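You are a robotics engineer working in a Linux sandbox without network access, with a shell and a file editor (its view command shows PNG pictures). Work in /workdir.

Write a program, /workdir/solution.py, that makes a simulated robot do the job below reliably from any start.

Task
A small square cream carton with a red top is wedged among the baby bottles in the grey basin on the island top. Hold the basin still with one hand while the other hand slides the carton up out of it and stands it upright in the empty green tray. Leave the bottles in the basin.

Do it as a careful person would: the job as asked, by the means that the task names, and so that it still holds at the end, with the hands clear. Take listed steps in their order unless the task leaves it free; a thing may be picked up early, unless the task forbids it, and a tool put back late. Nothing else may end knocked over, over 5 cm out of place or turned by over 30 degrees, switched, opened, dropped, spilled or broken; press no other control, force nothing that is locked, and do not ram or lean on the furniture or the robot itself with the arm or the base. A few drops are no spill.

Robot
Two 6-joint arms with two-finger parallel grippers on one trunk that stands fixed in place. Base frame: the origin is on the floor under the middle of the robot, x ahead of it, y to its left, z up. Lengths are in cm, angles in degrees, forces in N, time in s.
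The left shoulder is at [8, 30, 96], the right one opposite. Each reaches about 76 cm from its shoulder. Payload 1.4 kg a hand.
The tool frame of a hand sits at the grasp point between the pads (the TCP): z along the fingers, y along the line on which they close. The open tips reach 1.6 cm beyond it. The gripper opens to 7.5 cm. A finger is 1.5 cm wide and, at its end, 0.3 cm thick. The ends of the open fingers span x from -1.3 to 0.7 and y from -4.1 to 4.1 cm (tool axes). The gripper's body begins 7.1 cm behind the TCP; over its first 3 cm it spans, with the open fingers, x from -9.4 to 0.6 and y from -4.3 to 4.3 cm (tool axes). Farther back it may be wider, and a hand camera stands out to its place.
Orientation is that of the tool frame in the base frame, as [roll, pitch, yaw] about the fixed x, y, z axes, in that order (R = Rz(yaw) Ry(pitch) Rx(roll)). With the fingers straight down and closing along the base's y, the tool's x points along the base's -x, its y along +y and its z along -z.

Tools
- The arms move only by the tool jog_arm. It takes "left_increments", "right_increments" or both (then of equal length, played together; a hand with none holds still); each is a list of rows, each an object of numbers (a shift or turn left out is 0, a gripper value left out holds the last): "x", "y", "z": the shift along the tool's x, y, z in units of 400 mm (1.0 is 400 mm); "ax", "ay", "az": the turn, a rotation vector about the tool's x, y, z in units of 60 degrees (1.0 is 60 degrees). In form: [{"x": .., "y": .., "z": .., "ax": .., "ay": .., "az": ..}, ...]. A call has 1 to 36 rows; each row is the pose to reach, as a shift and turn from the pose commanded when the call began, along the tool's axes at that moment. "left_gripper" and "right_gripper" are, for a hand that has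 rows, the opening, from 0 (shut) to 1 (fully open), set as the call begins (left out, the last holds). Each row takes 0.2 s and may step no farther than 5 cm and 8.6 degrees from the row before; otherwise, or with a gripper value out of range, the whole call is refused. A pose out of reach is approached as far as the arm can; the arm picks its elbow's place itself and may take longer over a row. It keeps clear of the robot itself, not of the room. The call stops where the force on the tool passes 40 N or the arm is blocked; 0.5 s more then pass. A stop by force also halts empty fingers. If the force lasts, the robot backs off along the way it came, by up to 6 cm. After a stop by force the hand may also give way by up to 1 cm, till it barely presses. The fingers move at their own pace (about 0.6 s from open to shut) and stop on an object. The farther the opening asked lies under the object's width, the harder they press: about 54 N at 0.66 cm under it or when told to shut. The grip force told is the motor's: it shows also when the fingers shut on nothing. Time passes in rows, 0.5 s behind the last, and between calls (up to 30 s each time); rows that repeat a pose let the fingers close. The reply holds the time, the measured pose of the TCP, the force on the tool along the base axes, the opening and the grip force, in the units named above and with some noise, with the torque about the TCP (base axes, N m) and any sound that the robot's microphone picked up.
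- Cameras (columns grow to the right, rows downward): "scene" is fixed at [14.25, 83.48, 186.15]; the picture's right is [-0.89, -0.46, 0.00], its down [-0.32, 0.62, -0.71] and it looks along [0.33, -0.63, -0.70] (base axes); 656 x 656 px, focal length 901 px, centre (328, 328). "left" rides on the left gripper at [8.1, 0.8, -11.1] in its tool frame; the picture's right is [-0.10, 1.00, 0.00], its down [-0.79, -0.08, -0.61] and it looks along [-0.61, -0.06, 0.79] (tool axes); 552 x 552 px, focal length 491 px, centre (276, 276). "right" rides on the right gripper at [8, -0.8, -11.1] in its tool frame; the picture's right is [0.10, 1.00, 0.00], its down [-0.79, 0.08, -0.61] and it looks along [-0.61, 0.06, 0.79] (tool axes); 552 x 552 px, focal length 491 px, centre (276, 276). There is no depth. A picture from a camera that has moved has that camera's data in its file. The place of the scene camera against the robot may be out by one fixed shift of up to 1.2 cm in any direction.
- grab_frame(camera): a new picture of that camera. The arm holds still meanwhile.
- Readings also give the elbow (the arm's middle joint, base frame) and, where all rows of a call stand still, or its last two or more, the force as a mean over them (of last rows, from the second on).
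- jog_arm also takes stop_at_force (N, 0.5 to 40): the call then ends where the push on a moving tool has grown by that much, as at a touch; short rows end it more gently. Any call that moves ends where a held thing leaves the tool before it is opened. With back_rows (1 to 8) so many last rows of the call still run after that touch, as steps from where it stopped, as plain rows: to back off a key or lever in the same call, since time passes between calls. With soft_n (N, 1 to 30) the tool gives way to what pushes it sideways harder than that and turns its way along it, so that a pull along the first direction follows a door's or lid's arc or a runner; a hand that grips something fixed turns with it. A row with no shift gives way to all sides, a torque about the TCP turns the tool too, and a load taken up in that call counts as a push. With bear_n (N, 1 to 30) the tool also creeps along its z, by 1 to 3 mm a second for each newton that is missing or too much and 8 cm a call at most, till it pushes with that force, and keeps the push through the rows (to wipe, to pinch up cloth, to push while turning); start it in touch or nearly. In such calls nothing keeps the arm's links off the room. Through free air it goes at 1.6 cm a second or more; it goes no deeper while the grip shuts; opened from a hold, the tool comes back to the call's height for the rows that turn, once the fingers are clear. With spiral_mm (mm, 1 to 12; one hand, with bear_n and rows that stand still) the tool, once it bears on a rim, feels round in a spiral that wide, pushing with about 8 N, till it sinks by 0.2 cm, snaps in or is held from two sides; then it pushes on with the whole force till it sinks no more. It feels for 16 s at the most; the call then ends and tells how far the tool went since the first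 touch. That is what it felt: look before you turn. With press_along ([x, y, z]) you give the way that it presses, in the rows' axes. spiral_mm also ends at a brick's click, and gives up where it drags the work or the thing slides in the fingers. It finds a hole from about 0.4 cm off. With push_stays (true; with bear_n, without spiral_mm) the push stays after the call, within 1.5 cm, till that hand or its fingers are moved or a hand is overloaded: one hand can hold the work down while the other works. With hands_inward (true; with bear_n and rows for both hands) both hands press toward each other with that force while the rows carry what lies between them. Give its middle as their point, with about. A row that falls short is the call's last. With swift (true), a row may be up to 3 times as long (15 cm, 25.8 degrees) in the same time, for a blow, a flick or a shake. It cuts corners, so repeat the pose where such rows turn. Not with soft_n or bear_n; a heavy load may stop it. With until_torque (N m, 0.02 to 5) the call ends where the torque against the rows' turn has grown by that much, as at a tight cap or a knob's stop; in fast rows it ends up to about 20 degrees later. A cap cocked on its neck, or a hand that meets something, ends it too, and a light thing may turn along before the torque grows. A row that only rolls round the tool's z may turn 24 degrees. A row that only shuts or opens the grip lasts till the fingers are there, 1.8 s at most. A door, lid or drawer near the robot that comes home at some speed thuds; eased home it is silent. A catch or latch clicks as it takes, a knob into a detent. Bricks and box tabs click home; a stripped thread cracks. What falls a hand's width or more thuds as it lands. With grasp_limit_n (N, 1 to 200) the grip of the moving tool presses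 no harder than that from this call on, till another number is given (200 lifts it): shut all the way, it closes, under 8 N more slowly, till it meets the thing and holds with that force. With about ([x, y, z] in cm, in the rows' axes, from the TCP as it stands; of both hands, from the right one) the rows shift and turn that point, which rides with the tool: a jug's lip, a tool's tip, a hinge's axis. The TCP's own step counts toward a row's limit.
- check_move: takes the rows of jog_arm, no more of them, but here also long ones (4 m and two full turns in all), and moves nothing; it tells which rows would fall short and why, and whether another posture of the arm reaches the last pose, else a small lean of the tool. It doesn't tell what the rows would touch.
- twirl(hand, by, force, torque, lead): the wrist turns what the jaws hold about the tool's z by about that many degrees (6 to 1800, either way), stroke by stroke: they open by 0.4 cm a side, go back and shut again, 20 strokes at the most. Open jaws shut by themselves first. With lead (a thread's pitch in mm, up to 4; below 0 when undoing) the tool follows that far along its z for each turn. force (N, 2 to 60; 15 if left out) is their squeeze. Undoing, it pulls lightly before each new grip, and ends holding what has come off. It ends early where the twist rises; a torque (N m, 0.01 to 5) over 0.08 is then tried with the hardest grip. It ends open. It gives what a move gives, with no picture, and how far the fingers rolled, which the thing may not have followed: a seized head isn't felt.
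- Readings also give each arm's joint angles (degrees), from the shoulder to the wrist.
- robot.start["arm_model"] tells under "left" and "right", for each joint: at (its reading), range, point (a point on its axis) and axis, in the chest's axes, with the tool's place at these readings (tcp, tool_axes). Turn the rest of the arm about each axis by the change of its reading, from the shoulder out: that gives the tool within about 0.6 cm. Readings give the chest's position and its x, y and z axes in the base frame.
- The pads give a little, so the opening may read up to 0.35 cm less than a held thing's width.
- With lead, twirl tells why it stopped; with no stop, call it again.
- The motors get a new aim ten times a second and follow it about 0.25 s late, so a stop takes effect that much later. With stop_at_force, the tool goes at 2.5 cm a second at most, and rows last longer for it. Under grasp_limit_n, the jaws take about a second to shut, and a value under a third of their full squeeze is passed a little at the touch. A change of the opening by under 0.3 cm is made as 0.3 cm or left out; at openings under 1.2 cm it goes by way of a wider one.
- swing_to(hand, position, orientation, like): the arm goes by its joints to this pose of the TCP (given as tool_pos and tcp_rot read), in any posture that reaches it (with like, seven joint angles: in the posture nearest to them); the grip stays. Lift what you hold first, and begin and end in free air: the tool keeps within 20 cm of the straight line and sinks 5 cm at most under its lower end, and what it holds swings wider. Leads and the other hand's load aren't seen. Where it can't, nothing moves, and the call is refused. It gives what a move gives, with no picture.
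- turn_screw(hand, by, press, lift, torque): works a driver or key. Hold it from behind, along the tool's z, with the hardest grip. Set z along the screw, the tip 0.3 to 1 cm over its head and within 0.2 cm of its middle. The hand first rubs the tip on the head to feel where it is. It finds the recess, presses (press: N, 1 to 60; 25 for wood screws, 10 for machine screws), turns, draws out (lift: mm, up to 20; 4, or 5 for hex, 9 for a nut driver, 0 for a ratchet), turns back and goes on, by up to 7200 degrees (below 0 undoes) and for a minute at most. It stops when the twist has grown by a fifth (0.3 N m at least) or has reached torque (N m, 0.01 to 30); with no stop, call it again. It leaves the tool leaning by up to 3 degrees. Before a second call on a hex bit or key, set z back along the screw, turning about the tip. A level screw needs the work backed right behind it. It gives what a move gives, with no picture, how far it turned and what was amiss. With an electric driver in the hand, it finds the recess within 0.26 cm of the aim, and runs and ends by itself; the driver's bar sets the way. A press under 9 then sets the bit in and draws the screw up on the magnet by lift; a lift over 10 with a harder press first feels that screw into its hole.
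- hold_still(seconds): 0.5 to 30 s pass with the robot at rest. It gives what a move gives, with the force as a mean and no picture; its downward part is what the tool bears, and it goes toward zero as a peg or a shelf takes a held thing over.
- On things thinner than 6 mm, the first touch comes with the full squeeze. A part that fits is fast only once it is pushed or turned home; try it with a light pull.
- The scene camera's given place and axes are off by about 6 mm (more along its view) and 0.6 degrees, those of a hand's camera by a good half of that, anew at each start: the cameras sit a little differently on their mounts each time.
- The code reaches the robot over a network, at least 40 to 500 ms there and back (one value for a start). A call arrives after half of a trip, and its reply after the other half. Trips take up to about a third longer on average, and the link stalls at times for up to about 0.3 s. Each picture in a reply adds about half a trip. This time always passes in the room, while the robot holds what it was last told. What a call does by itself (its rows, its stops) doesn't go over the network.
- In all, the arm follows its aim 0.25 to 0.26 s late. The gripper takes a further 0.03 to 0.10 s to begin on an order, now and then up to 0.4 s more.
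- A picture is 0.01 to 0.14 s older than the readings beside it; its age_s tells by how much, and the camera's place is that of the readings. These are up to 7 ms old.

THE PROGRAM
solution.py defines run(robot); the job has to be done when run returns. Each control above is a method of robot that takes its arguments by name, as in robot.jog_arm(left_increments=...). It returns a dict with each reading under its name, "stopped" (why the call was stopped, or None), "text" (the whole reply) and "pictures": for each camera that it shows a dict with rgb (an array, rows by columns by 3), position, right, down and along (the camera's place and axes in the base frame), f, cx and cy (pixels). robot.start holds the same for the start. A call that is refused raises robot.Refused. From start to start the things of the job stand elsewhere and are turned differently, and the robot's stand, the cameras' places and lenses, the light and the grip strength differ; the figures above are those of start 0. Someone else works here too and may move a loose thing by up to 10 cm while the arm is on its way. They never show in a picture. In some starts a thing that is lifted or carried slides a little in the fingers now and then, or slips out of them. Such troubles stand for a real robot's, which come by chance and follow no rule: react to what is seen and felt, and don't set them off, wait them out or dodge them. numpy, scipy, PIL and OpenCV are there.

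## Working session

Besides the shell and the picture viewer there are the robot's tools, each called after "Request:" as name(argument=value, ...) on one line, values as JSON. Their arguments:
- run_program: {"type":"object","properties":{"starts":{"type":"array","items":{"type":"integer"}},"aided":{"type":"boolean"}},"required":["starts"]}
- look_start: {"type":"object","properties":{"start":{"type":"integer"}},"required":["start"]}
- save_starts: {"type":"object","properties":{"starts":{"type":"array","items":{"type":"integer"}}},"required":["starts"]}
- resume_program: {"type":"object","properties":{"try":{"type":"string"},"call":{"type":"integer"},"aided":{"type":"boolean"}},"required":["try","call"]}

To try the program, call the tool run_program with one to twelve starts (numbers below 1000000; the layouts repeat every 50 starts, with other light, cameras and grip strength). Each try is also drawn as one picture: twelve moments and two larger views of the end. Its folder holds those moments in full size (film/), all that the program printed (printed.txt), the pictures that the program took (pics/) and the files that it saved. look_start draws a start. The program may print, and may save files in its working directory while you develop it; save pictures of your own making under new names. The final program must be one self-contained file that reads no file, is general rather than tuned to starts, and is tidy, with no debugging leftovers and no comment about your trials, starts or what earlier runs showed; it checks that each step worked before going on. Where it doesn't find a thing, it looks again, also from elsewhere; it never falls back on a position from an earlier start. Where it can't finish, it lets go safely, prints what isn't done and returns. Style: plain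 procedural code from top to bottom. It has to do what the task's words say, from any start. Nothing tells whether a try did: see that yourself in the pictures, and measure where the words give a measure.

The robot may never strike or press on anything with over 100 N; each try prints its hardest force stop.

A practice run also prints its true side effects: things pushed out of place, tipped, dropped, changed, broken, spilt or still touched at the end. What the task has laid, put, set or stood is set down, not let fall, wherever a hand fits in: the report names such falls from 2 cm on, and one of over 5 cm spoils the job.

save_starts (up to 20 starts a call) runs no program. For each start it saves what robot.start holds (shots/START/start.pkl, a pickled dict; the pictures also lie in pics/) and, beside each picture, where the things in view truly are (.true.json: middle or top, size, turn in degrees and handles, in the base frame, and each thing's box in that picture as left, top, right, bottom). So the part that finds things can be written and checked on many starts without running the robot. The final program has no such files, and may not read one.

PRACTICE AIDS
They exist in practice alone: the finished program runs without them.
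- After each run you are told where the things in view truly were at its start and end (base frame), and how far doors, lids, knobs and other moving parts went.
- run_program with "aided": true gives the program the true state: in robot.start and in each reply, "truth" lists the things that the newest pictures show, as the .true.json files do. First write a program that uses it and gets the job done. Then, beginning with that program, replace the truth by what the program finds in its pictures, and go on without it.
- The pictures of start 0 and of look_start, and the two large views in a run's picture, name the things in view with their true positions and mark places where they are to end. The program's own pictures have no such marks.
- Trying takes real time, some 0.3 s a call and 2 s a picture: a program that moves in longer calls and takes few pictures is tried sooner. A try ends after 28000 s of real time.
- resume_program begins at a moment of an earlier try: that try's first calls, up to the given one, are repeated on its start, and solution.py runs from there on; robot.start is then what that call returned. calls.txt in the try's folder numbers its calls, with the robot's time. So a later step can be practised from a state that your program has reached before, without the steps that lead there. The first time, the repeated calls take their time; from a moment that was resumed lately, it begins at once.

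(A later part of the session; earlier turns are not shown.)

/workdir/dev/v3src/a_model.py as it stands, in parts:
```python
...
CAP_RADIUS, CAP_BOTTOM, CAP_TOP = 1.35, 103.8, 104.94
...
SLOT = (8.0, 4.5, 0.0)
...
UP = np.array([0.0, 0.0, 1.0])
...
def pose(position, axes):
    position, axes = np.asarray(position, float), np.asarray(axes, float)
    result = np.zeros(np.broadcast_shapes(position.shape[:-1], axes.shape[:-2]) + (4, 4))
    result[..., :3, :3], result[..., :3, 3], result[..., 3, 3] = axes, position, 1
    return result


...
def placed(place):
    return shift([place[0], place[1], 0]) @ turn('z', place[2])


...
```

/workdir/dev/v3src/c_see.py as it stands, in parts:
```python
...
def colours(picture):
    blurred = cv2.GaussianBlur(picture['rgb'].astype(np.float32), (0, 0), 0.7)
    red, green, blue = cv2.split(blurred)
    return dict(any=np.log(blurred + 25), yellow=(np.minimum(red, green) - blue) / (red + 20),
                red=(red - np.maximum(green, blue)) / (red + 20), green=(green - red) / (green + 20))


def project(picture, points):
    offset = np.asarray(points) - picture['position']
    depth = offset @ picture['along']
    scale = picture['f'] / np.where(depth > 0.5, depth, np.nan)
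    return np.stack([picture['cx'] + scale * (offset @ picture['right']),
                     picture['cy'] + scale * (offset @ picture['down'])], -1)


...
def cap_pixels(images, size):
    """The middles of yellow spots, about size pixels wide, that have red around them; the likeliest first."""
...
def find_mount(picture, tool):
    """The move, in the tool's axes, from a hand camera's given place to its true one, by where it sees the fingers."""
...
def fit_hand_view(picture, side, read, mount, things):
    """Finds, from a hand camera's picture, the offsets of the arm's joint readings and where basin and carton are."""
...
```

Request:
run_program(starts=[244,248,207,204,213,221,230,234,214,233,242,200])

```text
start 244: the program ran to its end; ended at 105 s after 42 calls; force stops 0; side effects: none; picture: runs/024_start244/film.png
truly, at the start (base frame, cm): bottle basin middle [57.5, 11.5, 97.1], turned 180.0 degrees; light cream carton middle [49.5, 7.0, 97.9], turned 90.0 degrees; tablet tray top [43.3, -15.4, 90.9], turned 143.0 degrees; baby bottle middle [49.0, 15.5, 100.0], turned -150.0 degrees; lid middle [49.5, 7.0, 104.4], turned 90.0 degrees; baby bottle middle [58.7, 17.3, 98.8], turned 150.0 degrees; bottle teat ring middle [54.7, 11.2, 94.0], turned 90.0 degrees; collapsible tub middle [57.5, 11.5, 93.0], turned 180.0 degrees; bottle cover middle [60.7, 11.1, 93.6], turned 90.0 degrees; bottle teat ring middle [56.3, 5.3, 94.0], turned 90.0 degrees; bottle teat ring middle [66.1, 16.7, 108.8], turned 90.0 degrees; baby bottle middle [66.1, 16.7, 99.4], turned 90.0 degrees; tablet tray middle [43.3, -15.4, 93.0], turned 143.0 degrees; baby bottle middle [64.1, 5.9, 96.8], turned -90.0 degrees
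truly, at the end (base frame, cm): bottle basin middle [57.5, 11.5, 97.1], turned 180.0 degrees; light cream carton middle [43.8, -14.6, 97.5], turned 108.0 degrees; tablet tray top [43.3, -15.4, 90.9], turned 143.0 degrees; lid middle [43.8, -14.6, 104.0], turned 108.0 degrees; baby bottle middle [49.0, 15.5, 100.0], turned -150.0 degrees; tablet tray middle [43.3, -15.4, 93.0], turned 143.0 degrees
The carton stands upright in the tray.

start 248: the program ran to its end; ended at 102 s after 44 calls; force stops 0; side effects: none; picture: runs/024_start248/film.png
truly, at the start (base frame, cm): bottle basin middle [57.5, 11.6, 97.1], turned 180.0 degrees; light cream carton middle [49.5, 7.1, 97.9], turned 90.0 degrees; tablet tray top [39.9, -23.0, 90.9], turned 72.0 degrees; baby bottle middle [49.0, 15.6, 100.0], turned -150.0 degrees; lid middle [49.5, 7.1, 104.4], turned 90.0 degrees; tablet tray middle [39.9, -23.0, 93.0], turned 72.0 degrees; baby bottle middle [58.7, 17.4, 98.8], turned 150.0 degrees; bottle teat ring middle [54.7, 11.3, 94.0], turned 90.0 degrees; collapsible tub middle [57.5, 11.6, 93.0], turned 180.0 degrees; bottle cover middle [60.7, 11.2, 93.6], turned 90.0 degrees; bottle teat ring middle [56.3, 5.4, 94.0], turned 90.0 degrees; bottle teat ring middle [66.1, 16.8, 108.8], turned 90.0 degrees; baby bottle middle [66.1, 16.8, 99.4], turned 90.0 degrees; baby bottle middle [64.1, 6.0, 96.8], turned -90.0 degrees
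truly, at the end (base frame, cm): bottle basin middle [57.5, 11.5, 97.1], turned -180.0 degrees; light cream carton middle [39.5, -22.5, 97.5], turned 102.0 degrees; lid middle [39.5, -22.5, 104.0], turned 102.0 degrees; tablet tray middle [39.9, -23.0, 93.0], turned 71.0 degrees; baby bottle middle [49.0, 15.5, 100.0], turned -150.0 degrees
The carton stands upright in the tray.

start 207: the program ran to its end; ended at 109 s after 42 calls; force stops 0; side effects: none; picture: runs/024_start207/film.png
truly, at the start (base frame, cm): bottle basin middle [57.5, 10.1, 97.1], turned 180.0 degrees; light cream carton middle [49.5, 5.6, 97.9], turned 90.0 degrees; tablet tray top [40.1, -20.9, 90.9], turned 175.0 degrees; baby bottle middle [49.0, 14.1, 100.0], turned -150.0 degrees; lid middle [49.5, 5.6, 104.4], turned 90.0 degrees; baby bottle middle [58.7, 15.9, 98.8], turned 150.0 degrees; tablet tray middle [40.1, -20.9, 93.0], turned 175.0 degrees; bottle teat ring middle [54.7, 9.8, 94.0], turned 90.0 degrees; collapsible tub middle [57.5, 10.1, 93.0], turned 180.0 degrees; bottle cover middle [60.7, 9.7, 93.6], turned 90.0 degrees; bottle teat ring middle [56.3, 3.9, 94.0], turned 90.0 degrees; bottle teat ring middle [66.1, 15.3, 108.8], turned 90.0 degrees; baby bottle middle [66.1, 15.3, 99.4], turned 90.0 degrees; baby bottle middle [64.1, 4.5, 96.8], turned -90.0 degrees
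truly, at the end (base frame, cm): bottle basin middle [57.5, 10.0, 97.1], turned -180.0 degrees; light cream carton middle [39.9, -20.1, 97.5], turned 102.0 degrees; tablet tray top [40.1, -20.9, 90.9], turned 175.0 degrees; lid middle [39.9, -20.1, 104.0], turned 102.0 degrees; tablet tray middle [40.1, -20.9, 93.0], turned 175.0 degrees; baby bottle middle [49.0, 14.0, 100.0], turned -150.0 degrees
The carton stands upright in the tray.

start 204: the program ran to its end; ended at 112 s after 44 calls; force stops 0; side effects: none; picture: runs/024_start204/film.png
truly, at the start (base frame, cm): bottle basin middle [57.5, 11.7, 97.1], turned 180.0 degrees; light cream carton middle [49.5, 7.2, 97.9], turned 90.0 degrees; tablet tray top [40.9, -22.5, 90.9], turned -151.0 degrees; baby bottle middle [49.0, 15.7, 100.0], turned -150.0 degrees; lid middle [49.5, 7.2, 104.4], turned 90.0 degrees; tablet tray middle [40.9, -22.5, 93.0], turned -151.0 degrees; baby bottle middle [58.7, 17.5, 98.8], turned 150.0 degrees; bottle teat ring middle [54.7, 11.4, 94.0], turned 90.0 degrees; collapsible tub middle [57.5, 11.7, 93.0], turned 180.0 degrees; bottle cover middle [60.7, 11.3, 93.6], turned 90.0 degrees; bottle teat ring middle [56.3, 5.5, 94.0], turned 90.0 degrees; bottle teat ring middle [66.1, 16.9, 108.8], turned 90.0 degrees; baby bottle middle [66.1, 16.9, 99.4], turned 90.0 degrees; baby bottle middle [64.1, 6.1, 96.8], turned -90.0 degrees
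truly, at the end (base frame, cm): bottle basin middle [57.5, 11.7, 97.1], turned -180.0 degrees; light cream carton middle [41.1, -23.0, 97.5], turned 101.0 degrees; tablet tray top [40.9, -22.5, 90.9], turned -151.0 degrees; lid middle [41.1, -23.0, 104.0], turned 101.0 degrees; tablet tray middle [40.9, -22.5, 93.0], turned -151.0 degrees; baby bottle middle [49.0, 15.7, 100.0], turned -150.0 degrees
The carton stands upright in the tray.

start 213: the program ran to its end; ended at 125 s after 56 calls; force stops 0; side effects: none; picture: runs/024_start213/film.png
truly, at the start (base frame, cm): bottle basin middle [57.5, 12.5, 97.1], turned 180.0 degrees; light cream carton middle [49.5, 8.0, 97.9], turned 90.0 degrees; tablet tray top [42.2, -14.2, 90.9], turned 167.0 degrees; baby bottle middle [49.0, 16.5, 100.0], turned -150.0 degrees; lid middle [49.5, 8.0, 104.4], turned 90.0 degrees; baby bottle middle [58.7, 18.3, 98.8], turned 150.0 degrees; bottle teat ring middle [54.7, 12.2, 94.0], turned 90.0 degrees; collapsible tub middle [57.5, 12.5, 93.0], turned 180.0 degrees; bottle cover middle [60.7, 12.1, 93.6], turned 90.0 degrees; bottle teat ring middle [56.3, 6.3, 94.0], turned 90.0 degrees; baby bottle middle [66.1, 17.7, 99.4], turned 90.0 degrees; bottle teat ring middle [66.1, 17.7, 108.8], turned 90.0 degrees; tablet tray middle [42.2, -14.2, 93.0], turned 167.0 degrees; baby bottle middle [64.1, 6.9, 96.8], turned -90.0 degrees
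truly, at the end (base frame, cm): bottle basin middle [57.6, 12.5, 97.1], turned -180.0 degrees; light cream carton middle [39.8, -12.8, 97.5], turned 74.0 degrees; tablet tray top [42.2, -14.2, 90.9], turned 167.0 degrees; lid middle [39.8, -12.8, 104.0], turned 74.0 degrees; baby bottle middle [49.0, 16.5, 100.0], turned -150.0 degrees; tablet tray middle [42.2, -14.2, 93.0], turned 167.0 degrees
The grip missed the carton; gripping it again.
The carton stands upright in the tray.

start 221: the program ran to its end; ended at 107 s after 42 calls; force stops 0; side effects: none; picture: runs/024_start221/film.png
truly, at the start (base frame, cm): bottle basin middle [57.5, 12.1, 97.1], turned 180.0 degrees; light cream carton middle [49.5, 7.6, 97.9], turned 90.0 degrees; tablet tray top [44.9, -16.8, 90.9], turned -27.0 degrees; baby bottle middle [49.0, 16.1, 100.0], turned -150.0 degrees; lid middle [49.5, 7.6, 104.4], turned 90.0 degrees; baby bottle middle [58.7, 17.9, 98.8], turned 150.0 degrees; bottle teat ring middle [54.7, 11.8, 94.0], turned 90.0 degrees; collapsible tub middle [57.5, 12.1, 93.0], turned 180.0 degrees; bottle cover middle [60.7, 11.7, 93.6], turned 90.0 degrees; bottle teat ring middle [56.3, 5.9, 94.0], turned 90.0 degrees; baby bottle middle [66.1, 17.3, 99.4], turned 90.0 degrees; bottle teat ring middle [66.1, 17.3, 108.8], turned 90.0 degrees; tablet tray middle [44.9, -16.8, 93.0], turned -27.0 degrees; baby bottle middle [64.1, 6.5, 96.8], turned -90.0 degrees
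truly, at the end (base frame, cm): bottle basin middle [57.5, 12.2, 97.1], turned 180.0 degrees; light cream carton middle [45.3, -16.5, 97.5], turned 108.0 degrees; lid middle [45.3, -16.5, 104.0], turned 108.0 degrees; baby bottle middle [49.0, 16.2, 100.0], turned -150.0 degrees; tablet tray middle [44.9, -16.8, 93.0], turned -27.0 degrees
The carton stands upright in the tray.

start 230: the program ran to its end; ended at 111 s after 46 calls; force stops 0; side effects: none; picture: runs/024_start230/film.png
truly, at the start (base frame, cm): bottle basin middle [57.5, 12.8, 97.1], turned 180.0 degrees; light cream carton middle [49.5, 8.3, 97.9], turned 90.0 degrees; tablet tray top [38.1, -16.5, 90.9], turned 63.0 degrees; tablet tray middle [38.1, -16.5, 93.0], turned 63.0 degrees; baby bottle middle [49.0, 16.8, 100.0], turned -150.0 degrees; baby bottle middle [58.7, 18.6, 98.8], turned 150.0 degrees
truly, at the end (base frame, cm): bottle basin middle [57.5, 12.9, 97.1], turned 180.0 degrees; light cream carton middle [37.8, -16.5, 97.5], turned 113.0 degrees; lid middle [37.8, -16.5, 104.0], turned 113.0 degrees; tablet tray middle [38.1, -16.5, 93.0], turned 63.0 degrees; baby bottle middle [49.0, 16.9, 100.0], turned -150.0 degrees
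The carton stands upright in the tray.

start 234: the program ran to its end; ended at 111 s after 46 calls; force stops 0; side effects: none; picture: runs/024_start234/film.png
truly, at the start (base frame, cm): bottle basin middle [57.5, 10.0, 97.1], turned 180.0 degrees; light cream carton middle [49.5, 5.5, 97.9], turned 90.0 degrees; tablet tray top [45.3, -24.1, 90.9], turned -157.0 degrees; baby bottle middle [49.0, 14.0, 100.0], turned -150.0 degrees; lid middle [49.5, 5.5, 104.4], turned 90.0 degrees; baby bottle middle [58.7, 15.8, 98.8], turned 150.0 degrees; tablet tray middle [45.3, -24.1, 93.0], turned -157.0 degrees; bottle teat ring middle [54.7, 9.7, 94.0], turned 90.0 degrees; collapsible tub middle [57.5, 10.0, 93.0], turned 180.0 degrees; bottle cover middle [60.7, 9.6, 93.6], turned 90.0 degrees; bottle teat ring middle [56.3, 3.8, 94.0], turned 90.0 degrees; bottle teat ring middle [66.1, 15.2, 108.8], turned 90.0 degrees; baby bottle middle [66.1, 15.2, 99.4], turned 90.0 degrees; baby bottle middle [64.1, 4.4, 96.8], turned -90.0 degrees
truly, at the end (base frame, cm): bottle basin middle [57.6, 10.0, 97.1], turned -180.0 degrees; light cream carton middle [45.4, -24.6, 97.5], turned 99.0 degrees; lid middle [45.4, -24.6, 104.0], turned 99.0 degrees; tablet tray middle [45.4, -24.1, 93.0], turned -157.0 degrees; baby bottle middle [49.1, 13.9, 100.0], turned -150.0 degrees
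The carton stands upright in the tray.

start 214: the program ran to its end; ended at 125 s after 47 calls; force stops 0; side effects: none; picture: runs/024_start214/film.png
truly, at the start (base frame, cm): bottle basin middle [72.5, 18.9, 97.1], turned 180.0 degrees; light cream carton middle [64.5, 14.4, 97.9], turned 90.0 degrees; tablet tray top [61.4, -16.8, 90.9], turned -46.0 degrees; tablet tray middle [61.4, -16.8, 93.0], turned -46.0 degrees; baby bottle middle [64.0, 22.9, 100.0], turned -150.0 degrees; bottle teat ring middle [69.7, 18.6, 94.0], turned 90.0 degrees; lid middle [64.5, 14.4, 104.4], turned 90.0 degrees; collapsible tub middle [72.5, 18.9, 93.0], turned 180.0 degrees; baby bottle middle [73.7, 24.7, 98.8], turned 150.0 degrees; bottle cover middle [75.7, 18.5, 93.6], turned 90.0 degrees; baby bottle middle [81.1, 24.1, 99.4], turned 90.0 degrees; baby bottle middle [79.1, 13.3, 96.8], turned -90.0 degrees
truly, at the end (base frame, cm): bottle basin middle [72.5, 19.1, 97.1], turned 180.0 degrees; light cream carton middle [61.2, -15.9, 97.5], turned 60.0 degrees
The carton stands upright in the tray.

start 233: the program ran to its end; ended at 110 s after 46 calls; force stops 0; side effects: none; picture: runs/024_start233/film.png
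truly, at the start (base frame, cm): bottle basin middle [72.5, 18.1, 97.1], turned 180.0 degrees; light cream carton middle [64.5, 13.6, 97.9], turned 90.0 degrees; tablet tray top [55.0, -16.5, 90.9], turned -133.0 degrees; baby bottle middle [64.0, 22.1, 100.0], turned -150.0 degrees; tablet tray middle [55.0, -16.5, 93.0], turned -133.0 degrees; bottle teat ring middle [69.7, 17.8, 94.0], turned 90.0 degrees; lid middle [64.5, 13.6, 104.4], turned 90.0 degrees; collapsible tub middle [72.5, 18.1, 93.0], turned 180.0 degrees; baby bottle middle [73.7, 23.9, 98.8], turned 150.0 degrees; bottle teat ring middle [71.3, 11.9, 94.0], turned 90.0 degrees; bottle cover middle [75.7, 17.7, 93.6], turned 90.0 degrees; baby bottle middle [81.1, 23.3, 99.4], turned 90.0 degrees; baby bottle middle [79.1, 12.5, 96.8], turned -90.0 degrees
truly, at the end (base frame, cm): bottle basin middle [72.5, 18.3, 97.1], turned 180.0 degrees; light cream carton middle [55.6, -17.6, 97.5], turned 56.0 degrees; tablet tray top [55.0, -16.5, 90.9], turned -133.0 degrees; lid middle [55.6, -17.6, 104.0], turned 56.0 degrees
The carton stands upright in the tray.

start 242: the program ran to its end; ended at 109 s after 44 calls; force stops 0; side effects: none; picture: runs/024_start242/film.png
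truly, at the start (base frame, cm): bottle basin middle [72.5, 23.6, 97.1], turned 180.0 degrees; light cream carton middle [64.5, 19.1, 97.9], turned 90.0 degrees; tablet tray top [55.5, -13.3, 90.9], turned 118.0 degrees; tablet tray middle [55.5, -13.3, 93.0], turned 118.0 degrees; baby bottle middle [64.0, 27.6, 100.0], turned -150.0 degrees; bottle teat ring middle [69.7, 23.3, 94.0], turned 90.0 degrees; lid middle [64.5, 19.1, 104.4], turned 90.0 degrees; collapsible tub middle [72.5, 23.6, 93.0], turned 180.0 degrees; bottle teat ring middle [71.3, 17.4, 94.0], turned 90.0 degrees; baby bottle middle [73.7, 29.4, 98.8], turned 150.0 degrees; bottle cover middle [75.7, 23.2, 93.6], turned 90.0 degrees; baby bottle middle [79.1, 18.0, 96.8], turned -90.0 degrees; baby bottle middle [81.1, 28.8, 99.4], turned 90.0 degrees
truly, at the end (base frame, cm): bottle basin middle [72.5, 23.6, 97.1], turned -180.0 degrees; light cream carton middle [54.5, -11.2, 97.5], turned 59.0 degrees
The carton stands upright in the tray.

start 200: the program ran to its end; ended at 115 s after 45 calls; force stops 0; side effects: none; picture: runs/024_start200/film.png
truly, at the start (base frame, cm): bottle basin middle [72.5, 24.5, 97.1], turned 180.0 degrees; light cream carton middle [64.5, 20.0, 97.9], turned 90.0 degrees; tablet tray top [57.1, -12.0, 90.9], turned -49.0 degrees; tablet tray middle [57.1, -12.0, 93.0], turned -49.0 degrees; baby bottle middle [64.0, 28.5, 100.0], turned -150.0 degrees; bottle teat ring middle [69.7, 24.2, 94.0], turned 90.0 degrees; lid middle [64.5, 20.0, 104.4], turned 90.0 degrees; collapsible tub middle [72.5, 24.5, 93.0], turned 180.0 degrees; bottle teat ring middle [71.3, 18.3, 94.0], turned 90.0 degrees; baby bottle middle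 [73.7, 30.3, 98.8], turned 150.0 degrees; bottle cover middle [75.7, 24.1, 93.6], turned 90.0 degrees; baby bottle middle [79.1, 18.9, 96.8], turned -90.0 degrees; baby bottle middle [81.1, 29.7, 99.4], turned 90.0 degrees
truly, at the end (base frame, cm): bottle basin middle [72.4, 24.4, 97.1], turned -180.0 degrees; light cream carton middle [57.6, -11.7, 97.5], turned 60.0 degrees
The carton stands upright in the tray.
```

```bash
cd /workdir && cmp solution.py dev/final_v4.py && echo same && ls -d runs/02[4-9]* | tr '\n' ' '
```

```text
same
runs/024_start200 runs/024_start204 runs/024_start207 runs/024_start213 runs/024_start214 runs/024_start221 runs/024_start230 runs/024_start233 runs/024_start234 runs/024_start242 runs/024_start244 runs/024_start248 
```

Request:
run_program(starts=[305,301,312,335,331,347,306,310,320,346,329,317])

```text
start 305: the program ran to its end; ended at 107 s after 45 calls; force stops 0; side effects: none; picture: runs/025_start305/film.png
truly, at the start (base frame, cm): bottle basin middle [47.6, -5.4, 97.1], turned -45.0 degrees; light cream carton middle [56.4, -7.9, 97.9], turned -135.0 degrees; tablet tray top [73.9, 7.6, 90.9], turned -162.0 degrees; baby bottle middle [42.6, -8.7, 98.8], turned -75.0 degrees; baby bottle middle [50.8, -14.3, 100.0], turned -15.0 degrees; baby bottle middle [37.8, -3.0, 99.4], turned -135.0 degrees; collapsible tub middle [47.6, -5.4, 93.0], turned -45.0 degrees; bottle teat ring middle [49.8, -7.2, 94.0], turned -135.0 degrees; bottle cover middle [45.6, -2.9, 93.6], turned -135.0 degrees; baby bottle middle [46.9, 3.2, 96.8], turned 45.0 degrees; bottle teat ring middle [37.8, -3.0, 108.8], turned -135.0 degrees; foil box middle [47.4, 7.8, 69.2], turned -135.0 degrees;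 storage bags box middle [59.0, 30.8, 69.2], turned -139.0 degrees; food bags box middle [62.6, 19.4, 79.2], turned -143.0 degrees; bottle teat ring middle [52.8, -1.9, 94.0], turned -135.0 degrees; lid middle [56.4, -7.9, 104.4], turned -135.0 degrees
truly, at the end (base frame, cm): bottle basin middle [47.5, -5.6, 97.1], turned -45.0 degrees; light cream carton middle [72.7, 6.3, 97.5], turned -126.0 degrees; tablet tray top [73.9, 7.6, 90.9], turned -162.0 degrees; baby bottle middle [42.6, -8.8, 98.8], turned -75.0 degrees; bottle teat ring middle [37.8, -3.1, 108.8], turned -135.0 degrees
The carton stands upright in the tray.

start 301: the program ran to its end; ended at 133 s after 61 calls; force stops 0; side effects: none; picture: runs/025_start301/film.png
truly, at the start (base frame, cm): bottle basin middle [47.8, -12.0, 97.1], turned 0.0 degrees; light cream carton middle [55.8, -7.5, 97.9], turned -90.0 degrees; tablet tray top [70.6, 14.7, 90.9], turned 103.0 degrees; baby bottle middle [39.2, -17.2, 99.4], turned -90.0 degrees; baby bottle middle [46.6, -17.8, 98.8], turned -30.0 degrees; bottle cover middle [44.6, -11.6, 93.6], turned -90.0 degrees; collapsible tub middle [47.8, -12.0, 93.0], turned 0.0 degrees; bottle teat ring middle [39.2, -17.2, 108.8], turned -90.0 degrees; bottle teat ring middle [50.6, -11.7, 94.0], turned -90.0 degrees; baby bottle middle [56.3, -16.0, 100.0], turned 30.0 degrees; baby bottle middle [41.2, -6.4, 96.8], turned 90.0 degrees; foil box middle [48.0, -11.0, 69.2], turned -90.0 degrees; bottle teat ring middle [49.0, -5.8, 94.0], turned -90.0 degrees; wax paper box middle [48.0, 35.0, 75.5], turned -90.0 degrees; snack bags box middle [45.0, 60.0, 73.4], turned -90.0 degrees; lid middle [55.8, -7.5, 104.4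], turned -90.0 degrees
truly, at the end (base frame, cm): bottle basin middle [47.8, -12.0, 97.1], turned 0.0 degrees; light cream carton middle [71.6, 14.3, 97.5], turned -44.0 degrees; tablet tray top [70.6, 14.7, 90.9], turned 103.0 degrees; bottle teat ring middle [39.2, -17.1, 108.8], turned -90.0 degrees; baby bottle middle [39.2, -17.1, 99.4], turned -90.0 degrees; baby bottle middle [46.6, -17.8, 98.8], turned -30.0 degrees; bottle cover middle [44.7, -11.6, 93.6], turned -90.0 degrees; baby bottle middle [41.3, -6.4, 96.8], turned 90.0 degrees
The carton slipped out of the fingers; gripping it again.
The carton stands upright in the tray.

start 312: the program ran to its end; ended at 120 s after 43 calls; force stops 0; side effects: none; picture: runs/025_start312/film.png
truly, at the start (base frame, cm): bottle basin middle [57.5, -12.2, 97.1], turned 0.0 degrees; light cream carton middle [65.5, -7.7, 97.9], turned -90.0 degrees; tablet tray top [69.3, 21.8, 90.9], turned -131.0 degrees; snack bags box middle [45.0, 40.0, 73.4], turned -90.0 degrees; wax paper box middle [48.0, 15.0, 75.5], turned -90.0 degrees; baby bottle middle [48.9, -17.4, 99.4], turned -90.0 degrees; bottle teat ring middle [48.9, -17.4, 108.8], turned -90.0 degrees; tablet tray middle [69.3, 21.8, 93.0], turned -131.0 degrees; white storage bin middle [51.5, 40.0, 70.7], turned -90.0 degrees; small basket middle [48.5, 15.5, 69.7], turned -90.0 degrees; baby bottle middle [50.9, -6.6, 96.8], turned 90.0 degrees; baby bottle middle [56.3, -18.0, 98.8], turned -30.0 degrees; child lock middle [34.0, 9.5, 63.5], turned to 0.0 degrees (shut 0.0, open 90.0); foil box middle [48.0, -31.0, 69.2], turned -90.0 degrees
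truly, at the end (base frame, cm): bottle basin middle [57.2, -12.2, 97.1], turned 0.0 degrees; light cream carton middle [70.4, 22.6, 97.5], turned -60.0 degrees; tablet tray top [69.3, 21.8, 90.9], turned -131.0 degrees; bottle teat ring middle [48.6, -17.4, 108.8], turned -90.0 degrees; baby bottle middle [48.6, -17.4, 99.4], turned -90.0 degrees
truly, parts that move: child lock turns from 0 (shut) to 90 (open) degrees: 0 at the start, 0 to 0 on the way, 0 at the end
The carton stands upright in the tray.

start 335: the program ran to its end; ended at 108 s after 48 calls; force stops 0; side effects: none; picture: runs/025_start335/film.png
truly, at the start (base frame, cm): bottle basin middle [57.5, -4.7, 97.1], turned 0.0 degrees; light cream carton middle [65.5, -0.2, 97.9], turned -90.0 degrees; tablet tray top [62.5, 20.2, 90.9], turned -177.0 degrees; wax paper box middle [48.0, 25.0, 75.5], turned -90.0 degrees; tablet tray middle [62.5, 20.2, 93.0], turned -177.0 degrees; baby bottle middle [50.9, 0.9, 96.8], turned 90.0 degrees; snack bags box middle [45.0, 50.0, 73.4], turned -90.0 degrees; small basket middle [48.5, 25.5, 69.7], turned -90.0 degrees; child lock middle [34.0, 19.5, 63.5], turned to 0.0 degrees (shut 0.0, open 90.0); bottle teat ring middle [58.7, 1.5, 94.0], turned -90.0 degrees; bottle cover middle [54.3, -4.3, 93.6], turned -90.0 degrees; baby bottle middle [48.9, -9.9, 99.4], turned -90.0 degrees; bottle teat ring middle [48.9, -9.9, 108.8], turned -90.0 degrees; storage bags box middle [40.0, 3.5, 69.2], turned -94.0 degrees
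truly, at the end (base frame, cm): bottle basin middle [57.4, -4.7, 97.1], turned 0.0 degrees; light cream carton middle [61.7, 20.0, 97.5], turned -38.0 degrees; tablet tray top [62.5, 20.2, 90.9], turned -177.0 degrees; bottle teat ring middle [48.9, -10.0, 108.8], turned -90.0 degrees; baby bottle middle [48.9, -10.0, 99.4], turned -90.0 degrees
truly, parts that move: child lock turns from 0 (shut) to 90 (open) degrees: 0 at the start, 0 to 0 on the way, 0 at the end
The carton stands upright in the tray.

start 331: the program ran to its end; ended at 121 s after 43 calls; force stops 0; side effects: none; picture: runs/025_start331/film.png
truly, at the start (base frame, cm): bottle basin middle [53.1, -17.0, 97.1], turned 0.0 degrees; light cream carton middle [61.1, -12.5, 97.9], turned -90.0 degrees; tablet tray top [72.5, 17.9, 90.9], turned 130.0 degrees; baby bottle middle [44.5, -22.2, 99.4], turned -90.0 degrees; tea candles box middle [53.0, 30.0, 79.7], turned -78.0 degrees; baby bottle middle [51.9, -22.8, 98.8], turned -30.0 degrees; wax paper box middle [53.0, 30.0, 75.5], turned -90.0 degrees; bottle cover middle [49.9, -16.6, 93.6], turned -90.0 degrees; child lock middle [39.0, 24.5, 63.5], turned to 0.0 degrees (shut 0.0, open 90.0); bottle teat ring middle [44.5, -22.2, 108.8], turned -90.0 degrees; collapsible tub middle [53.1, -17.0, 93.0], turned 0.0 degrees; bottle teat ring middle [55.9, -16.7, 94.0], turned -90.0 degrees; small basket middle [53.5, 30.5, 69.7], turned -90.0 degrees; baby bottle middle [46.5, -11.4, 96.8], turned 90.0 degrees; baby bottle middle [61.6, -21.0, 100.0], turned 30.0 degrees; storage bags box middle [45.0, 8.5, 69.2], turned -94.0 degrees
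truly, at the end (base frame, cm): bottle basin middle [53.2, -17.0, 97.1], turned 0.0 degrees; light cream carton middle [72.2, 18.6, 97.5], turned -26.0 degrees; tablet tray top [72.5, 17.9, 90.9], turned 130.0 degrees; bottle teat ring middle [44.6, -22.2, 108.8], turned -90.0 degrees; baby bottle middle [44.6, -22.2, 99.4], turned -90.0 degrees; baby bottle middle [52.0, -22.8, 98.8], turned -30.0 degrees; baby bottle middle [46.6, -11.4, 96.8], turned 90.0 degrees; bottle cover middle [50.0, -16.6, 93.6], turned -90.0 degrees
truly, parts that move: child lock turns from 0 (shut) to 90 (open) degrees: 0 at the start, 0 to 0 on the way, 0 at the end
The carton stands upright in the tray.

start 347: the program ran to its end; ended at 174 s after 59 calls; force stops 0; side effects: none; picture: runs/025_start347/film.png
truly, at the start (base frame, cm): bottle basin middle [57.5, -10.3, 97.1], turned 0.0 degrees; light cream carton middle [65.5, -5.8, 97.9], turned -90.0 degrees; tablet tray top [70.7, 18.8, 90.9], turned -175.0 degrees; wax paper box middle [48.0, 25.0, 75.5], turned -90.0 degrees; snack bags box middle [45.0, 50.0, 73.4], turned -90.0 degrees; small basket middle [48.5, 25.5, 69.7], turned -90.0 degrees; baby bottle middle [50.9, -4.7, 96.8], turned 90.0 degrees; bottle teat ring middle [48.9, -15.5, 108.8], turned -90.0 degrees; baby bottle middle [48.9, -15.5, 99.4], turned -90.0 degrees; child lock middle [34.0, 19.5, 63.5], turned to 0.0 degrees (shut 0.0, open 90.0); tablet tray middle [70.7, 18.8, 93.0], turned -175.0 degrees; storage bags box middle [40.0, 3.5, 69.2], turned -94.0 degrees
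truly, at the end (base frame, cm): bottle basin middle [57.5, -10.3, 97.1], turned 0.0 degrees; light cream carton middle [65.5, -5.8, 97.9], turned -90.0 degrees; tablet tray top [70.7, 18.8, 90.9], turned -175.0 degrees; bottle teat ring middle [48.9, -15.5, 108.8], turned -90.0 degrees; baby bottle middle [48.9, -15.5, 99.4], turned -90.0 degrees
truly, parts that move: child lock turns from 0 (shut) to 90 (open) degrees: 0 at the start, 0 to 0 on the way, 0 at the end
A step failed: the right hand's camera didn't find the carton
A step failed: the right hand's camera didn't find the carton
A step failed: the right hand's camera didn't find the carton
A step failed: the right hand's camera didn't find the carton
Not done: the carton was not seen standing upright in the tray.

start 306: the program ran to its end; ended at 131 s after 55 calls; force stops 0; side effects: none; picture: runs/025_start306/film.png
truly, at the start (base frame, cm): bottle basin middle [62.7, 18.6, 97.1], turned -135.0 degrees; light cream carton middle [60.2, 9.8, 97.9], turned 135.0 degrees; tablet tray top [74.0, -19.7, 90.9], turned 171.0 degrees; baby bottle middle [59.5, 23.5, 98.8], turned -165.0 degrees; baby bottle middle [65.1, 28.4, 99.4], turned 135.0 degrees; baby bottle middle [53.9, 15.4, 100.0], turned -105.0 degrees; collapsible tub middle [62.7, 18.6, 93.0], turned -135.0 degrees; bottle teat ring middle [61.0, 16.4, 94.0], turned 135.0 degrees; bottle cover middle [65.3, 20.6, 93.6], turned 135.0 degrees; tablet tray middle [74.0, -19.7, 93.0], turned 171.0 degrees; bottle teat ring middle [65.1, 28.4, 108.8], turned 135.0 degrees; bottle teat ring middle [66.3, 13.4, 94.0], turned 135.0 degrees; baby bottle middle [71.3, 19.3, 96.8], turned -45.0 degrees; lid middle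 [60.2, 9.8, 104.4], turned 135.0 degrees
truly, at the end (base frame, cm): bottle basin middle [62.6, 18.7, 97.1], turned -135.0 degrees; light cream carton middle [71.6, -18.9, 97.5], turned 108.0 degrees; tablet tray top [74.0, -19.7, 90.9], turned 171.0 degrees
The grip missed the carton; gripping it again.
The carton stands upright in the tray.

start 310: the program ran to its end; ended at 134 s after 52 calls; force stops 0; side effects: none; picture: runs/025_start310/film.png
truly, at the start (base frame, cm): bottle basin middle [42.9, 17.2, 97.1], turned -135.0 degrees; light cream carton middle [40.4, 8.3, 97.9], turned 135.0 degrees; tablet tray top [60.7, -12.0, 90.9], turned -50.0 degrees; tablet tray middle [60.7, -12.0, 93.0], turned -50.0 degrees; baby bottle middle [39.7, 22.1, 98.8], turned -165.0 degrees; baby bottle middle [45.3, 26.9, 99.4], turned 135.0 degrees; bottle teat ring middle [45.3, 26.9, 108.8], turned 135.0 degrees; baby bottle middle [34.1, 14.0, 100.0], turned -105.0 degrees; bottle cover middle [45.5, 19.2, 93.6], turned 135.0 degrees; collapsible tub middle [42.9, 17.2, 93.0], turned -135.0 degrees; bottle teat ring middle [41.2, 15.0, 94.0], turned 135.0 degrees; baby bottle middle [51.5, 17.9, 96.8], turned -45.0 degrees; lid middle [40.4, 8.3, 104.4], turned 135.0 degrees; bottle teat ring middle [46.5, 12.0, 94.0], turned 135.0 degrees
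truly, at the end (base frame, cm): bottle basin middle [42.9, 17.2, 97.1], turned -135.0 degrees; light cream carton middle [60.8, -11.9, 97.5], turned 108.0 degrees; tablet tray top [60.7, -12.0, 90.9], turned -50.0 degrees; bottle teat ring middle [45.3, 27.0, 108.8], turned 135.0 degrees; baby bottle middle [39.6, 22.2, 98.8], turned -165.0 degrees; baby bottle middle [45.3, 27.0, 99.4], turned 135.0 degrees; baby bottle middle [34.0, 14.0, 100.0], turned -105.0 degrees; bottle cover middle [45.4, 19.2, 93.6], turned 135.0 degrees; bottle teat ring middle [41.1, 15.0, 94.0], turned 135.0 degrees; collapsible tub middle [42.9, 17.2, 93.0], turned -135.0 degrees; baby bottle middle [51.5, 17.9, 96.8], turned -45.0 degrees
The carton slipped out of the fingers; gripping it again.
The carton stands upright in the tray.

start 320: the program ran to its end; ended at 117 s after 46 calls; force stops 0; side effects: none; picture: runs/025_start320/film.png
truly, at the start (base frame, cm): bottle basin middle [54.8, 15.2, 97.1], turned -135.0 degrees; light cream carton middle [52.3, 6.4, 97.9], turned 135.0 degrees; tablet tray top [63.1, -14.0, 90.9], turned -131.0 degrees; baby bottle middle [51.5, 20.2, 98.8], turned -165.0 degrees; baby bottle middle [46.0, 12.0, 100.0], turned -105.0 degrees; tablet tray middle [63.1, -14.0, 93.0], turned -131.0 degrees; collapsible tub middle [54.8, 15.2, 93.0], turned -135.0 degrees; bottle teat ring middle [53.0, 13.0, 94.0], turned 135.0 degrees; baby bottle middle [57.2, 25.0, 99.4], turned 135.0 degrees; bottle cover middle [57.3, 17.2, 93.6], turned 135.0 degrees; bottle teat ring middle [57.2, 25.0, 108.8], turned 135.0 degrees; bottle teat ring middle [58.3, 10.0, 94.0], turned 135.0 degrees; lid middle [52.3, 6.4, 104.4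], turned 135.0 degrees; baby bottle middle [63.4, 15.9, 96.8], turned -45.0 degrees
truly, at the end (base frame, cm): bottle basin middle [54.7, 15.3, 97.1], turned -135.0 degrees; light cream carton middle [64.1, -13.7, 97.5], turned 107.0 degrees; tablet tray top [63.1, -14.0, 90.9], turned -131.0 degrees; baby bottle middle [51.5, 20.2, 98.8], turned -165.0 degrees; bottle teat ring middle [57.2, 25.0, 108.8], turned 135.0 degrees; baby bottle middle [45.9, 12.1, 100.0], turned -105.0 degrees; baby bottle middle [57.2, 25.0, 99.4], turned 135.0 degrees
The carton stands upright in the tray.

start 346: the program ran to its end; ended at 103 s after 42 calls; force stops 0; side effects: none; picture: runs/025_start346/film.png
truly, at the start (base frame, cm): bottle basin middle [53.4, 6.7, 97.1], turned -135.0 degrees; light cream carton middle [50.9, -2.1, 97.9], turned 135.0 degrees; tablet tray top [60.5, -26.0, 90.9], turned 94.0 degrees; tablet tray middle [60.5, -26.0, 93.0], turned 94.0 degrees; baby bottle middle [50.1, 11.7, 98.8], turned -165.0 degrees; baby bottle middle [55.8, 16.5, 99.4], turned 135.0 degrees; baby bottle middle [44.5, 3.5, 100.0], turned -105.0 degrees; collapsible tub middle [53.4, 6.7, 93.0], turned -135.0 degrees; bottle teat ring middle [51.6, 4.5, 94.0], turned 135.0 degrees; bottle cover middle [55.9, 8.7, 93.6], turned 135.0 degrees; lid middle [50.9, -2.1, 104.4], turned 135.0 degrees; bottle teat ring middle [55.8, 16.5, 108.8], turned 135.0 degrees; bottle teat ring middle [56.9, 1.5, 94.0], turned 135.0 degrees; baby bottle middle [62.0, 7.4, 96.8], turned -45.0 degrees
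truly, at the end (base frame, cm): bottle basin middle [53.5, 6.6, 97.1], turned -135.0 degrees; light cream carton middle [61.6, -26.1, 97.5], turned 94.0 degrees; tablet tray top [60.5, -26.0, 90.9], turned 94.0 degrees; bottle teat ring middle [55.9, 16.4, 108.8], turned 135.0 degrees
The carton stands upright in the tray.

start 329: the program ran to its end; ended at 116 s after 42 calls; force stops 0; side effects: none; picture: runs/025_start329/film.png
truly, at the start (base frame, cm): bottle basin middle [54.7, 22.2, 97.1], turned -135.0 degrees; light cream carton middle [52.3, 13.4, 97.9], turned 135.0 degrees; tablet tray top [59.3, -12.1, 90.9], turned 47.0 degrees; tablet tray middle [59.3, -12.1, 93.0], turned 47.0 degrees; baby bottle middle [51.5, 27.2, 98.8], turned -165.0 degrees; baby bottle middle [45.9, 19.0, 100.0], turned -105.0 degrees; bottle teat ring middle [53.0, 20.0, 94.0], turned 135.0 degrees; collapsible tub middle [54.7, 22.2, 93.0], turned -135.0 degrees; baby bottle middle [57.1, 32.0, 99.4], turned 135.0 degrees; bottle cover middle [57.3, 24.2, 93.6], turned 135.0 degrees; bottle teat ring middle [57.1, 32.0, 108.8], turned 135.0 degrees; bottle teat ring middle [58.3, 17.0, 94.0], turned 135.0 degrees; lid middle [52.3, 13.4, 104.4], turned 135.0 degrees; baby bottle middle [63.4, 22.9, 96.8], turned -45.0 degrees
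truly, at the end (base frame, cm): bottle basin middle [54.8, 22.1, 97.1], turned -135.0 degrees; light cream carton middle [60.5, -12.4, 97.5], turned 108.0 degrees; tablet tray top [59.3, -12.1, 90.9], turned 47.0 degrees; baby bottle middle [51.5, 27.1, 98.8], turned -165.0 degrees; baby bottle middle [46.0, 19.0, 100.0], turned -105.0 degrees; bottle teat ring middle [57.2, 31.9, 108.8], turned 135.0 degrees; baby bottle middle [57.2, 31.9, 99.4], turned 135.0 degrees
The carton stands upright in the tray.

start 317: the program ran to its end; ended at 109 s after 40 calls; force stops 0; side effects: none; picture: runs/025_start317/film.png
truly, at the start (base frame, cm): bottle basin middle [47.3, 7.7, 97.1], turned -135.0 degrees; light cream carton middle [44.8, -1.1, 97.9], turned 135.0 degrees; tablet tray top [58.1, -18.4, 90.9], turned -142.0 degrees; tablet tray middle [58.1, -18.4, 93.0], turned -142.0 degrees; baby bottle middle [44.1, 12.7, 98.8], turned -165.0 degrees; baby bottle middle [49.7, 17.5, 99.4], turned 135.0 degrees; collapsible tub middle [47.3, 7.7, 93.0], turned -135.0 degrees; bottle cover middle [49.9, 9.7, 93.6], turned 135.0 degrees; baby bottle middle [38.5, 4.5, 100.0], turned -105.0 degrees; bottle teat ring middle [45.5, 5.5, 94.0], turned 135.0 degrees; bottle teat ring middle [49.7, 17.5, 108.8], turned 135.0 degrees; lid middle [44.8, -1.1, 104.4], turned 135.0 degrees; baby bottle middle [55.9, 8.4, 96.8], turned -45.0 degrees; bottle teat ring middle [50.8, 2.5, 94.0], turned 135.0 degrees
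truly, at the end (base frame, cm): bottle basin middle [47.3, 7.7, 97.1], turned -135.0 degrees; light cream carton middle [59.2, -18.3, 97.5], turned 102.0 degrees; bottle teat ring middle [49.7, 17.5, 108.8], turned 135.0 degrees; baby bottle middle [44.1, 12.7, 98.8], turned -165.0 degrees; baby bottle middle [49.7, 17.5, 99.4], turned 135.0 degrees; baby bottle middle [38.5, 4.5, 100.0], turned -105.0 degrees
The carton stands upright in the tray.
```

```bash
cd /workdir && export OMP_NUM_THREADS=1 && ls runs/025_start347/pics | grep png | tr '\n' ' ' && python - <<'E'
import glob,cv2,numpy as np
d='runs/025_start347/pics/'
fs=sorted(glob.glob(d+'*.png'))
sel=[f for f in fs if 'scene' in f][1:2]+[f for f in fs if 'left' in f][1:3]+[f for f in fs if 'right' in f][1:4]
ims=[]
for f in sel:
    im=cv2.imread(f); im=im if 'scene' in f else np.ascontiguousarray(im[::-1,::-1])
    im=cv2.resize(im,(460,460)); cv2.putText(im,f[-13:],(10,25),0,0.8,(255,255,255),2); ims.append(im)
cv2.imwrite('/tmp/m.png',np.vstack([np.hstack(ims[:3]),np.hstack(ims[3:6])]))
E
```

```text
000_left.png 000_right.png 000_scene.png 004_scene.png 007_left.png 010_left.png 013_scene.png 016_right.png 018_right.png 020_right.png 023_scene.png 026_left.png 029_left.png 032_scene.png 035_right.png 037_right.png 039_right.png 042_scene.png 045_left.png 048_left.png 050_scene.png 053_right.png 055_right.png 057_right.png 060_scene.png 063_left.png 066_left.png 068_scene.png 070_right.png 073_right.png 075_right.png 078_scene.png 
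```

View /tmp/m.png

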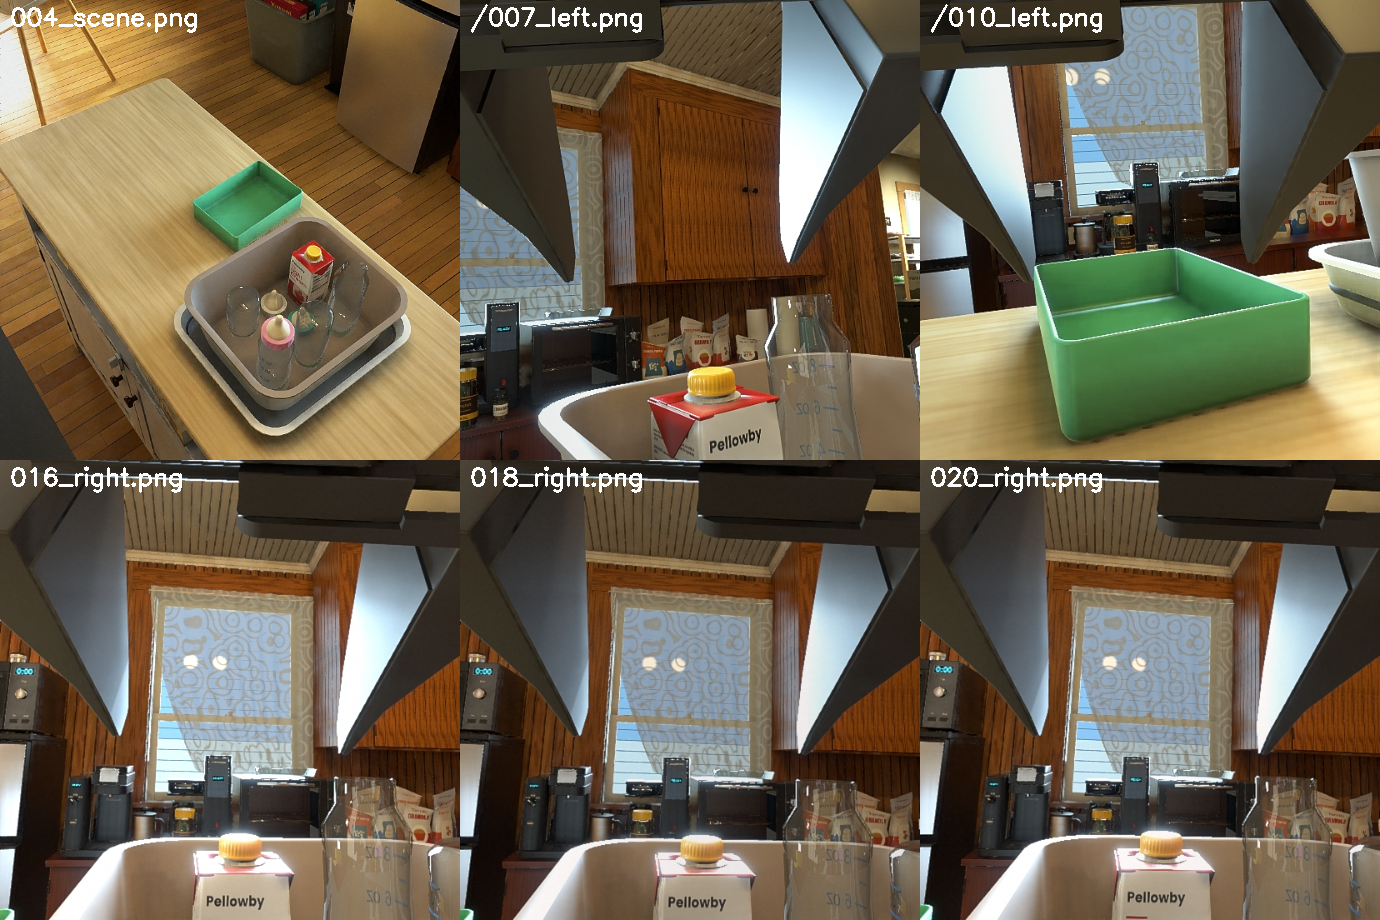

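Request:
save_starts(starts=[347])

```text
shots/347: start.pkl, pics/000_scene.true.json, pics/000_right.true.json, pics/000_left.true.json
```

```bash
cd /workdir && export OMP_NUM_THREADS=1 && cat runs/025_start347/pics/016_right.json; echo; ls runs/*/kept.pkl 2>/dev/null | wc -l; cat dev/t_hov.py | head -40; ls runs | sed 's/_start.*//' | uniq -c | tr '\n' ' '
```

```text
{"position": [38.51, -2.89, 109.62], "right": [0.0808, 0.9945, -0.0667], "down": [-0.1218, 0.0763, 0.9896], "along": [0.9893, -0.0719, 0.1273], "f": 491.3, "cx": 276.0, "cy": 276.0, "age_s": 0.014}
7
import sys,json,glob,pickle,time
import numpy as np, cv2
src=''.join(open(f'src/{n}.py').read() for n in ('a_model','b_plan','c_see'))
DEBUG=lambda *a:None
exec(src)
np.set_printoptions(precision=2,suppress=True,linewidth=150)
def load(f):
    p={k:np.array(v) for k,v in json.load(open(f[:-3]+'json')).items()}; p['rgb']=cv2.imread(f)[...,::-1]; return p
def cam(p): return pose(p['position'],np.array([p['right'],p['down'],p['along']]).T)
out=[]
for d in sorted(glob.glob(f'runs/{sys.argv[1]}_start*')):
    s=int(d.split('start')[1])
    f=sorted(glob.glob(d+'/pics/*_left.png')+glob.glob(d+'/pics/*_right.png'))[-1]; n=f.split('_')[-1][:-4]
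    st=pickle.load(open(f'shots/{s}/start.pkl','rb'))
    T=pose(st[n+'_tool_pos'],Rotation.from_euler('xyz',st[n+'_tcp_rot'],degrees=True).as_matrix())
    C=np.linalg.inv(T)@cam(st['pictures'][n]); M=find_mount(st['pictures'][n],T)
    p=load(f); px=cap_pixels(colours(p),2.7*491/15.5)
    im=p['rgb'][...,::-1].copy()
    for q in px[:1]:
        r=np.r_[(q-276)/p['f'],1]; r*=16/np.linalg.norm(r)
        print(s,n,carried(M@C,[r])[0]); cv2.circle(im,tuple(q.astype(int)),3,(255,0,0),-1)
    out.append(cv2.resize(im[::-1,::-1],(368,368)))
out+=[0*out[0]]*(8-len(out))
cv2.imwrite('view/f.png',np.vstack([np.hstack(out[:4]),np.hstack(out[4:8])]))
      1 003       6 004       1 005       6 006       8 009       2 010       4 011       4 012      12 013       4 014       8 015       7 016       7 017      10 018      12 019      10 020       2 021       6 023      12 024      12 025 
```

```bash
cd /workdir && export OMP_NUM_THREADS=1 && cat > dev/t_glare.py <<'E'
import sys,json,glob,pickle,time
import numpy as np, cv2
src=''.join(open(f'src/{n}.py').read() for n in ('a_model','b_plan','c_see'))
LAST=[]
def DEBUG(k,*a):
    if k=='fit': LAST[:]=a
exec(src)
np.set_printoptions(precision=2,suppress=True,linewidth=150)
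def load(f):
    p={k:np.array(v) for k,v in json.load(open(f[:-3]+'json')).items()}; p['rgb']=np.ascontiguousarray(cv2.imread(f)[...,::-1]); return p
def cam(p): return pose(p['position'],Rotation.from_matrix(np.array([p['right'],p['down'],p['along']]).T).as_matrix())
def tool0(st,n): return pose(st[n+'_tool_pos'],Rotation.from_euler('xyz',st[n+'_tcp_rot'],degrees=True).as_matrix())
def truth(k):
    t=json.load(open(f'shots/{k%50}/pics/000_scene.true.json'))['things']
    b=[x for x in t if x['name']=='bottle basin'][0]; tr=[x for x in t if x['name']=='tablet tray'][0]
    B=placed([*b['centre'][:2],b['yaw']]); T=placed([*(tr.get('top') or tr['centre'])[:2],tr['yaw']])
    return dict(basin=B,tray=T,carton=B@placed(SLOT))
if __name__=='__main__':
    for k in (0,1,2,3,347):
        st=pickle.load(open(f'shots/{k}/start.pkl','rb')); C=np.linalg.inv(tool0(st,'right'))@cam(st['pictures']['right'])
        print(k,C[:3,3],Rotation.from_matrix(C[:3,:3]).as_rotvec(degrees=True))
    M=find_mount(st['pictures']['right'],tool0(st,'right'))
    for f in sorted(glob.glob('runs/025_start347/pics/*_right.png'))[1:5]:
        p=load(f); read=cam(p)@np.linalg.inv(C); th=truth(347); im=colours(p)
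        d=np.linalg.norm(th['carton'][:3,3]+CAP_TOP*UP-p['position']); size=2*CAP_RADIUS*p['f']/d
        u,v=project(p,[th['carton'][:3,3]+104.4*UP])[0]
        print(f[-13:],'expected',round(u),round(v),'size',round(size),'caps',cap_pixels(im,size))
        r=fit_hand_view(p,-1,read,M,th); print('  ',r is not None,LAST[2:])
    cv2.imwrite('/tmp/m.png',np.hstack([cv2.resize(x[::-1,::-1][420:552,200:380],None,fx=2.5,fy=2.5) for x in (p['rgb'][...,::-1].copy(),*[cv2.cvtColor(np.clip(im[c]*400,0,255).astype(np.uint8),8) for c in ('yellow','red')])]))
E
python dev/t_glare.py
```

```text
0 [  7.99  -0.77 -11.1 ] [-30.53 -27.81  81.12]
1 [  8.12  -0.76 -11.09] [-30.58 -27.76  81.01]
2 [  7.96  -0.81 -11.12] [-30.54 -27.63  81.12]
3 [  8.03  -0.85 -11.07] [-30.53 -27.63  81.23]
347 [  8.05  -0.87 -11.1 ] [-30.54 -27.64  81.13]
016_right.png expected 269 114 size 48 caps [array([393.82, 400.36]), array([468.01, 230.24]), array([458.61, 193.82]), array([383.47, 253.04]), array([547.56, 328.65])]
   False [array([-0.37,  0.3 ,  2.36,  9.02, -0.57, -4.28,  4.31,  2.08,  0.78,  0.08, -0.24, -2.92]), {np.str_('basin'): np.float64(0.3918918918918919), np.str_('carton'): np.float64(0.2608695652173913)}, [20, 20, 19]]
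018_right.png expected 267 112 size 48 caps [array([389.35, 395.26]), array([469.99, 231.87]), array([462.55, 188.69]), array([384.13, 255.73]), array([548.17, 331.38])]
   False [array([0., 0., 0., 0., 0., 0., 0., 0., 0., 0., 0., 0.]), {}, []]
020_right.png expected 268 116 size 48 caps [array([270.81, 415.57]), array([393.32, 400.61]), array([459.43, 229.63]), array([389.85, 258.6 ])]
   False [array([0., 0., 0., 0., 0., 0., 0., 0., 0., 0., 0., 0.]), {}, []]
035_right.png expected 291 127 size 48 caps [array([390.94, 408.29]), array([465.09, 233.83]), array([387.34, 270.99])]
   False [array([-0.67,  0.25,  2.02,  7.96, -1.12, -1.84,  3.27,  2.23,  1.11, -0.19,  0.06,  2.25]), {np.str_('basin'): np.float64(0.37623762376237624), np.str_('carton'): np.float64(0.29347826086956524)}, [24, 24, 23]]
```

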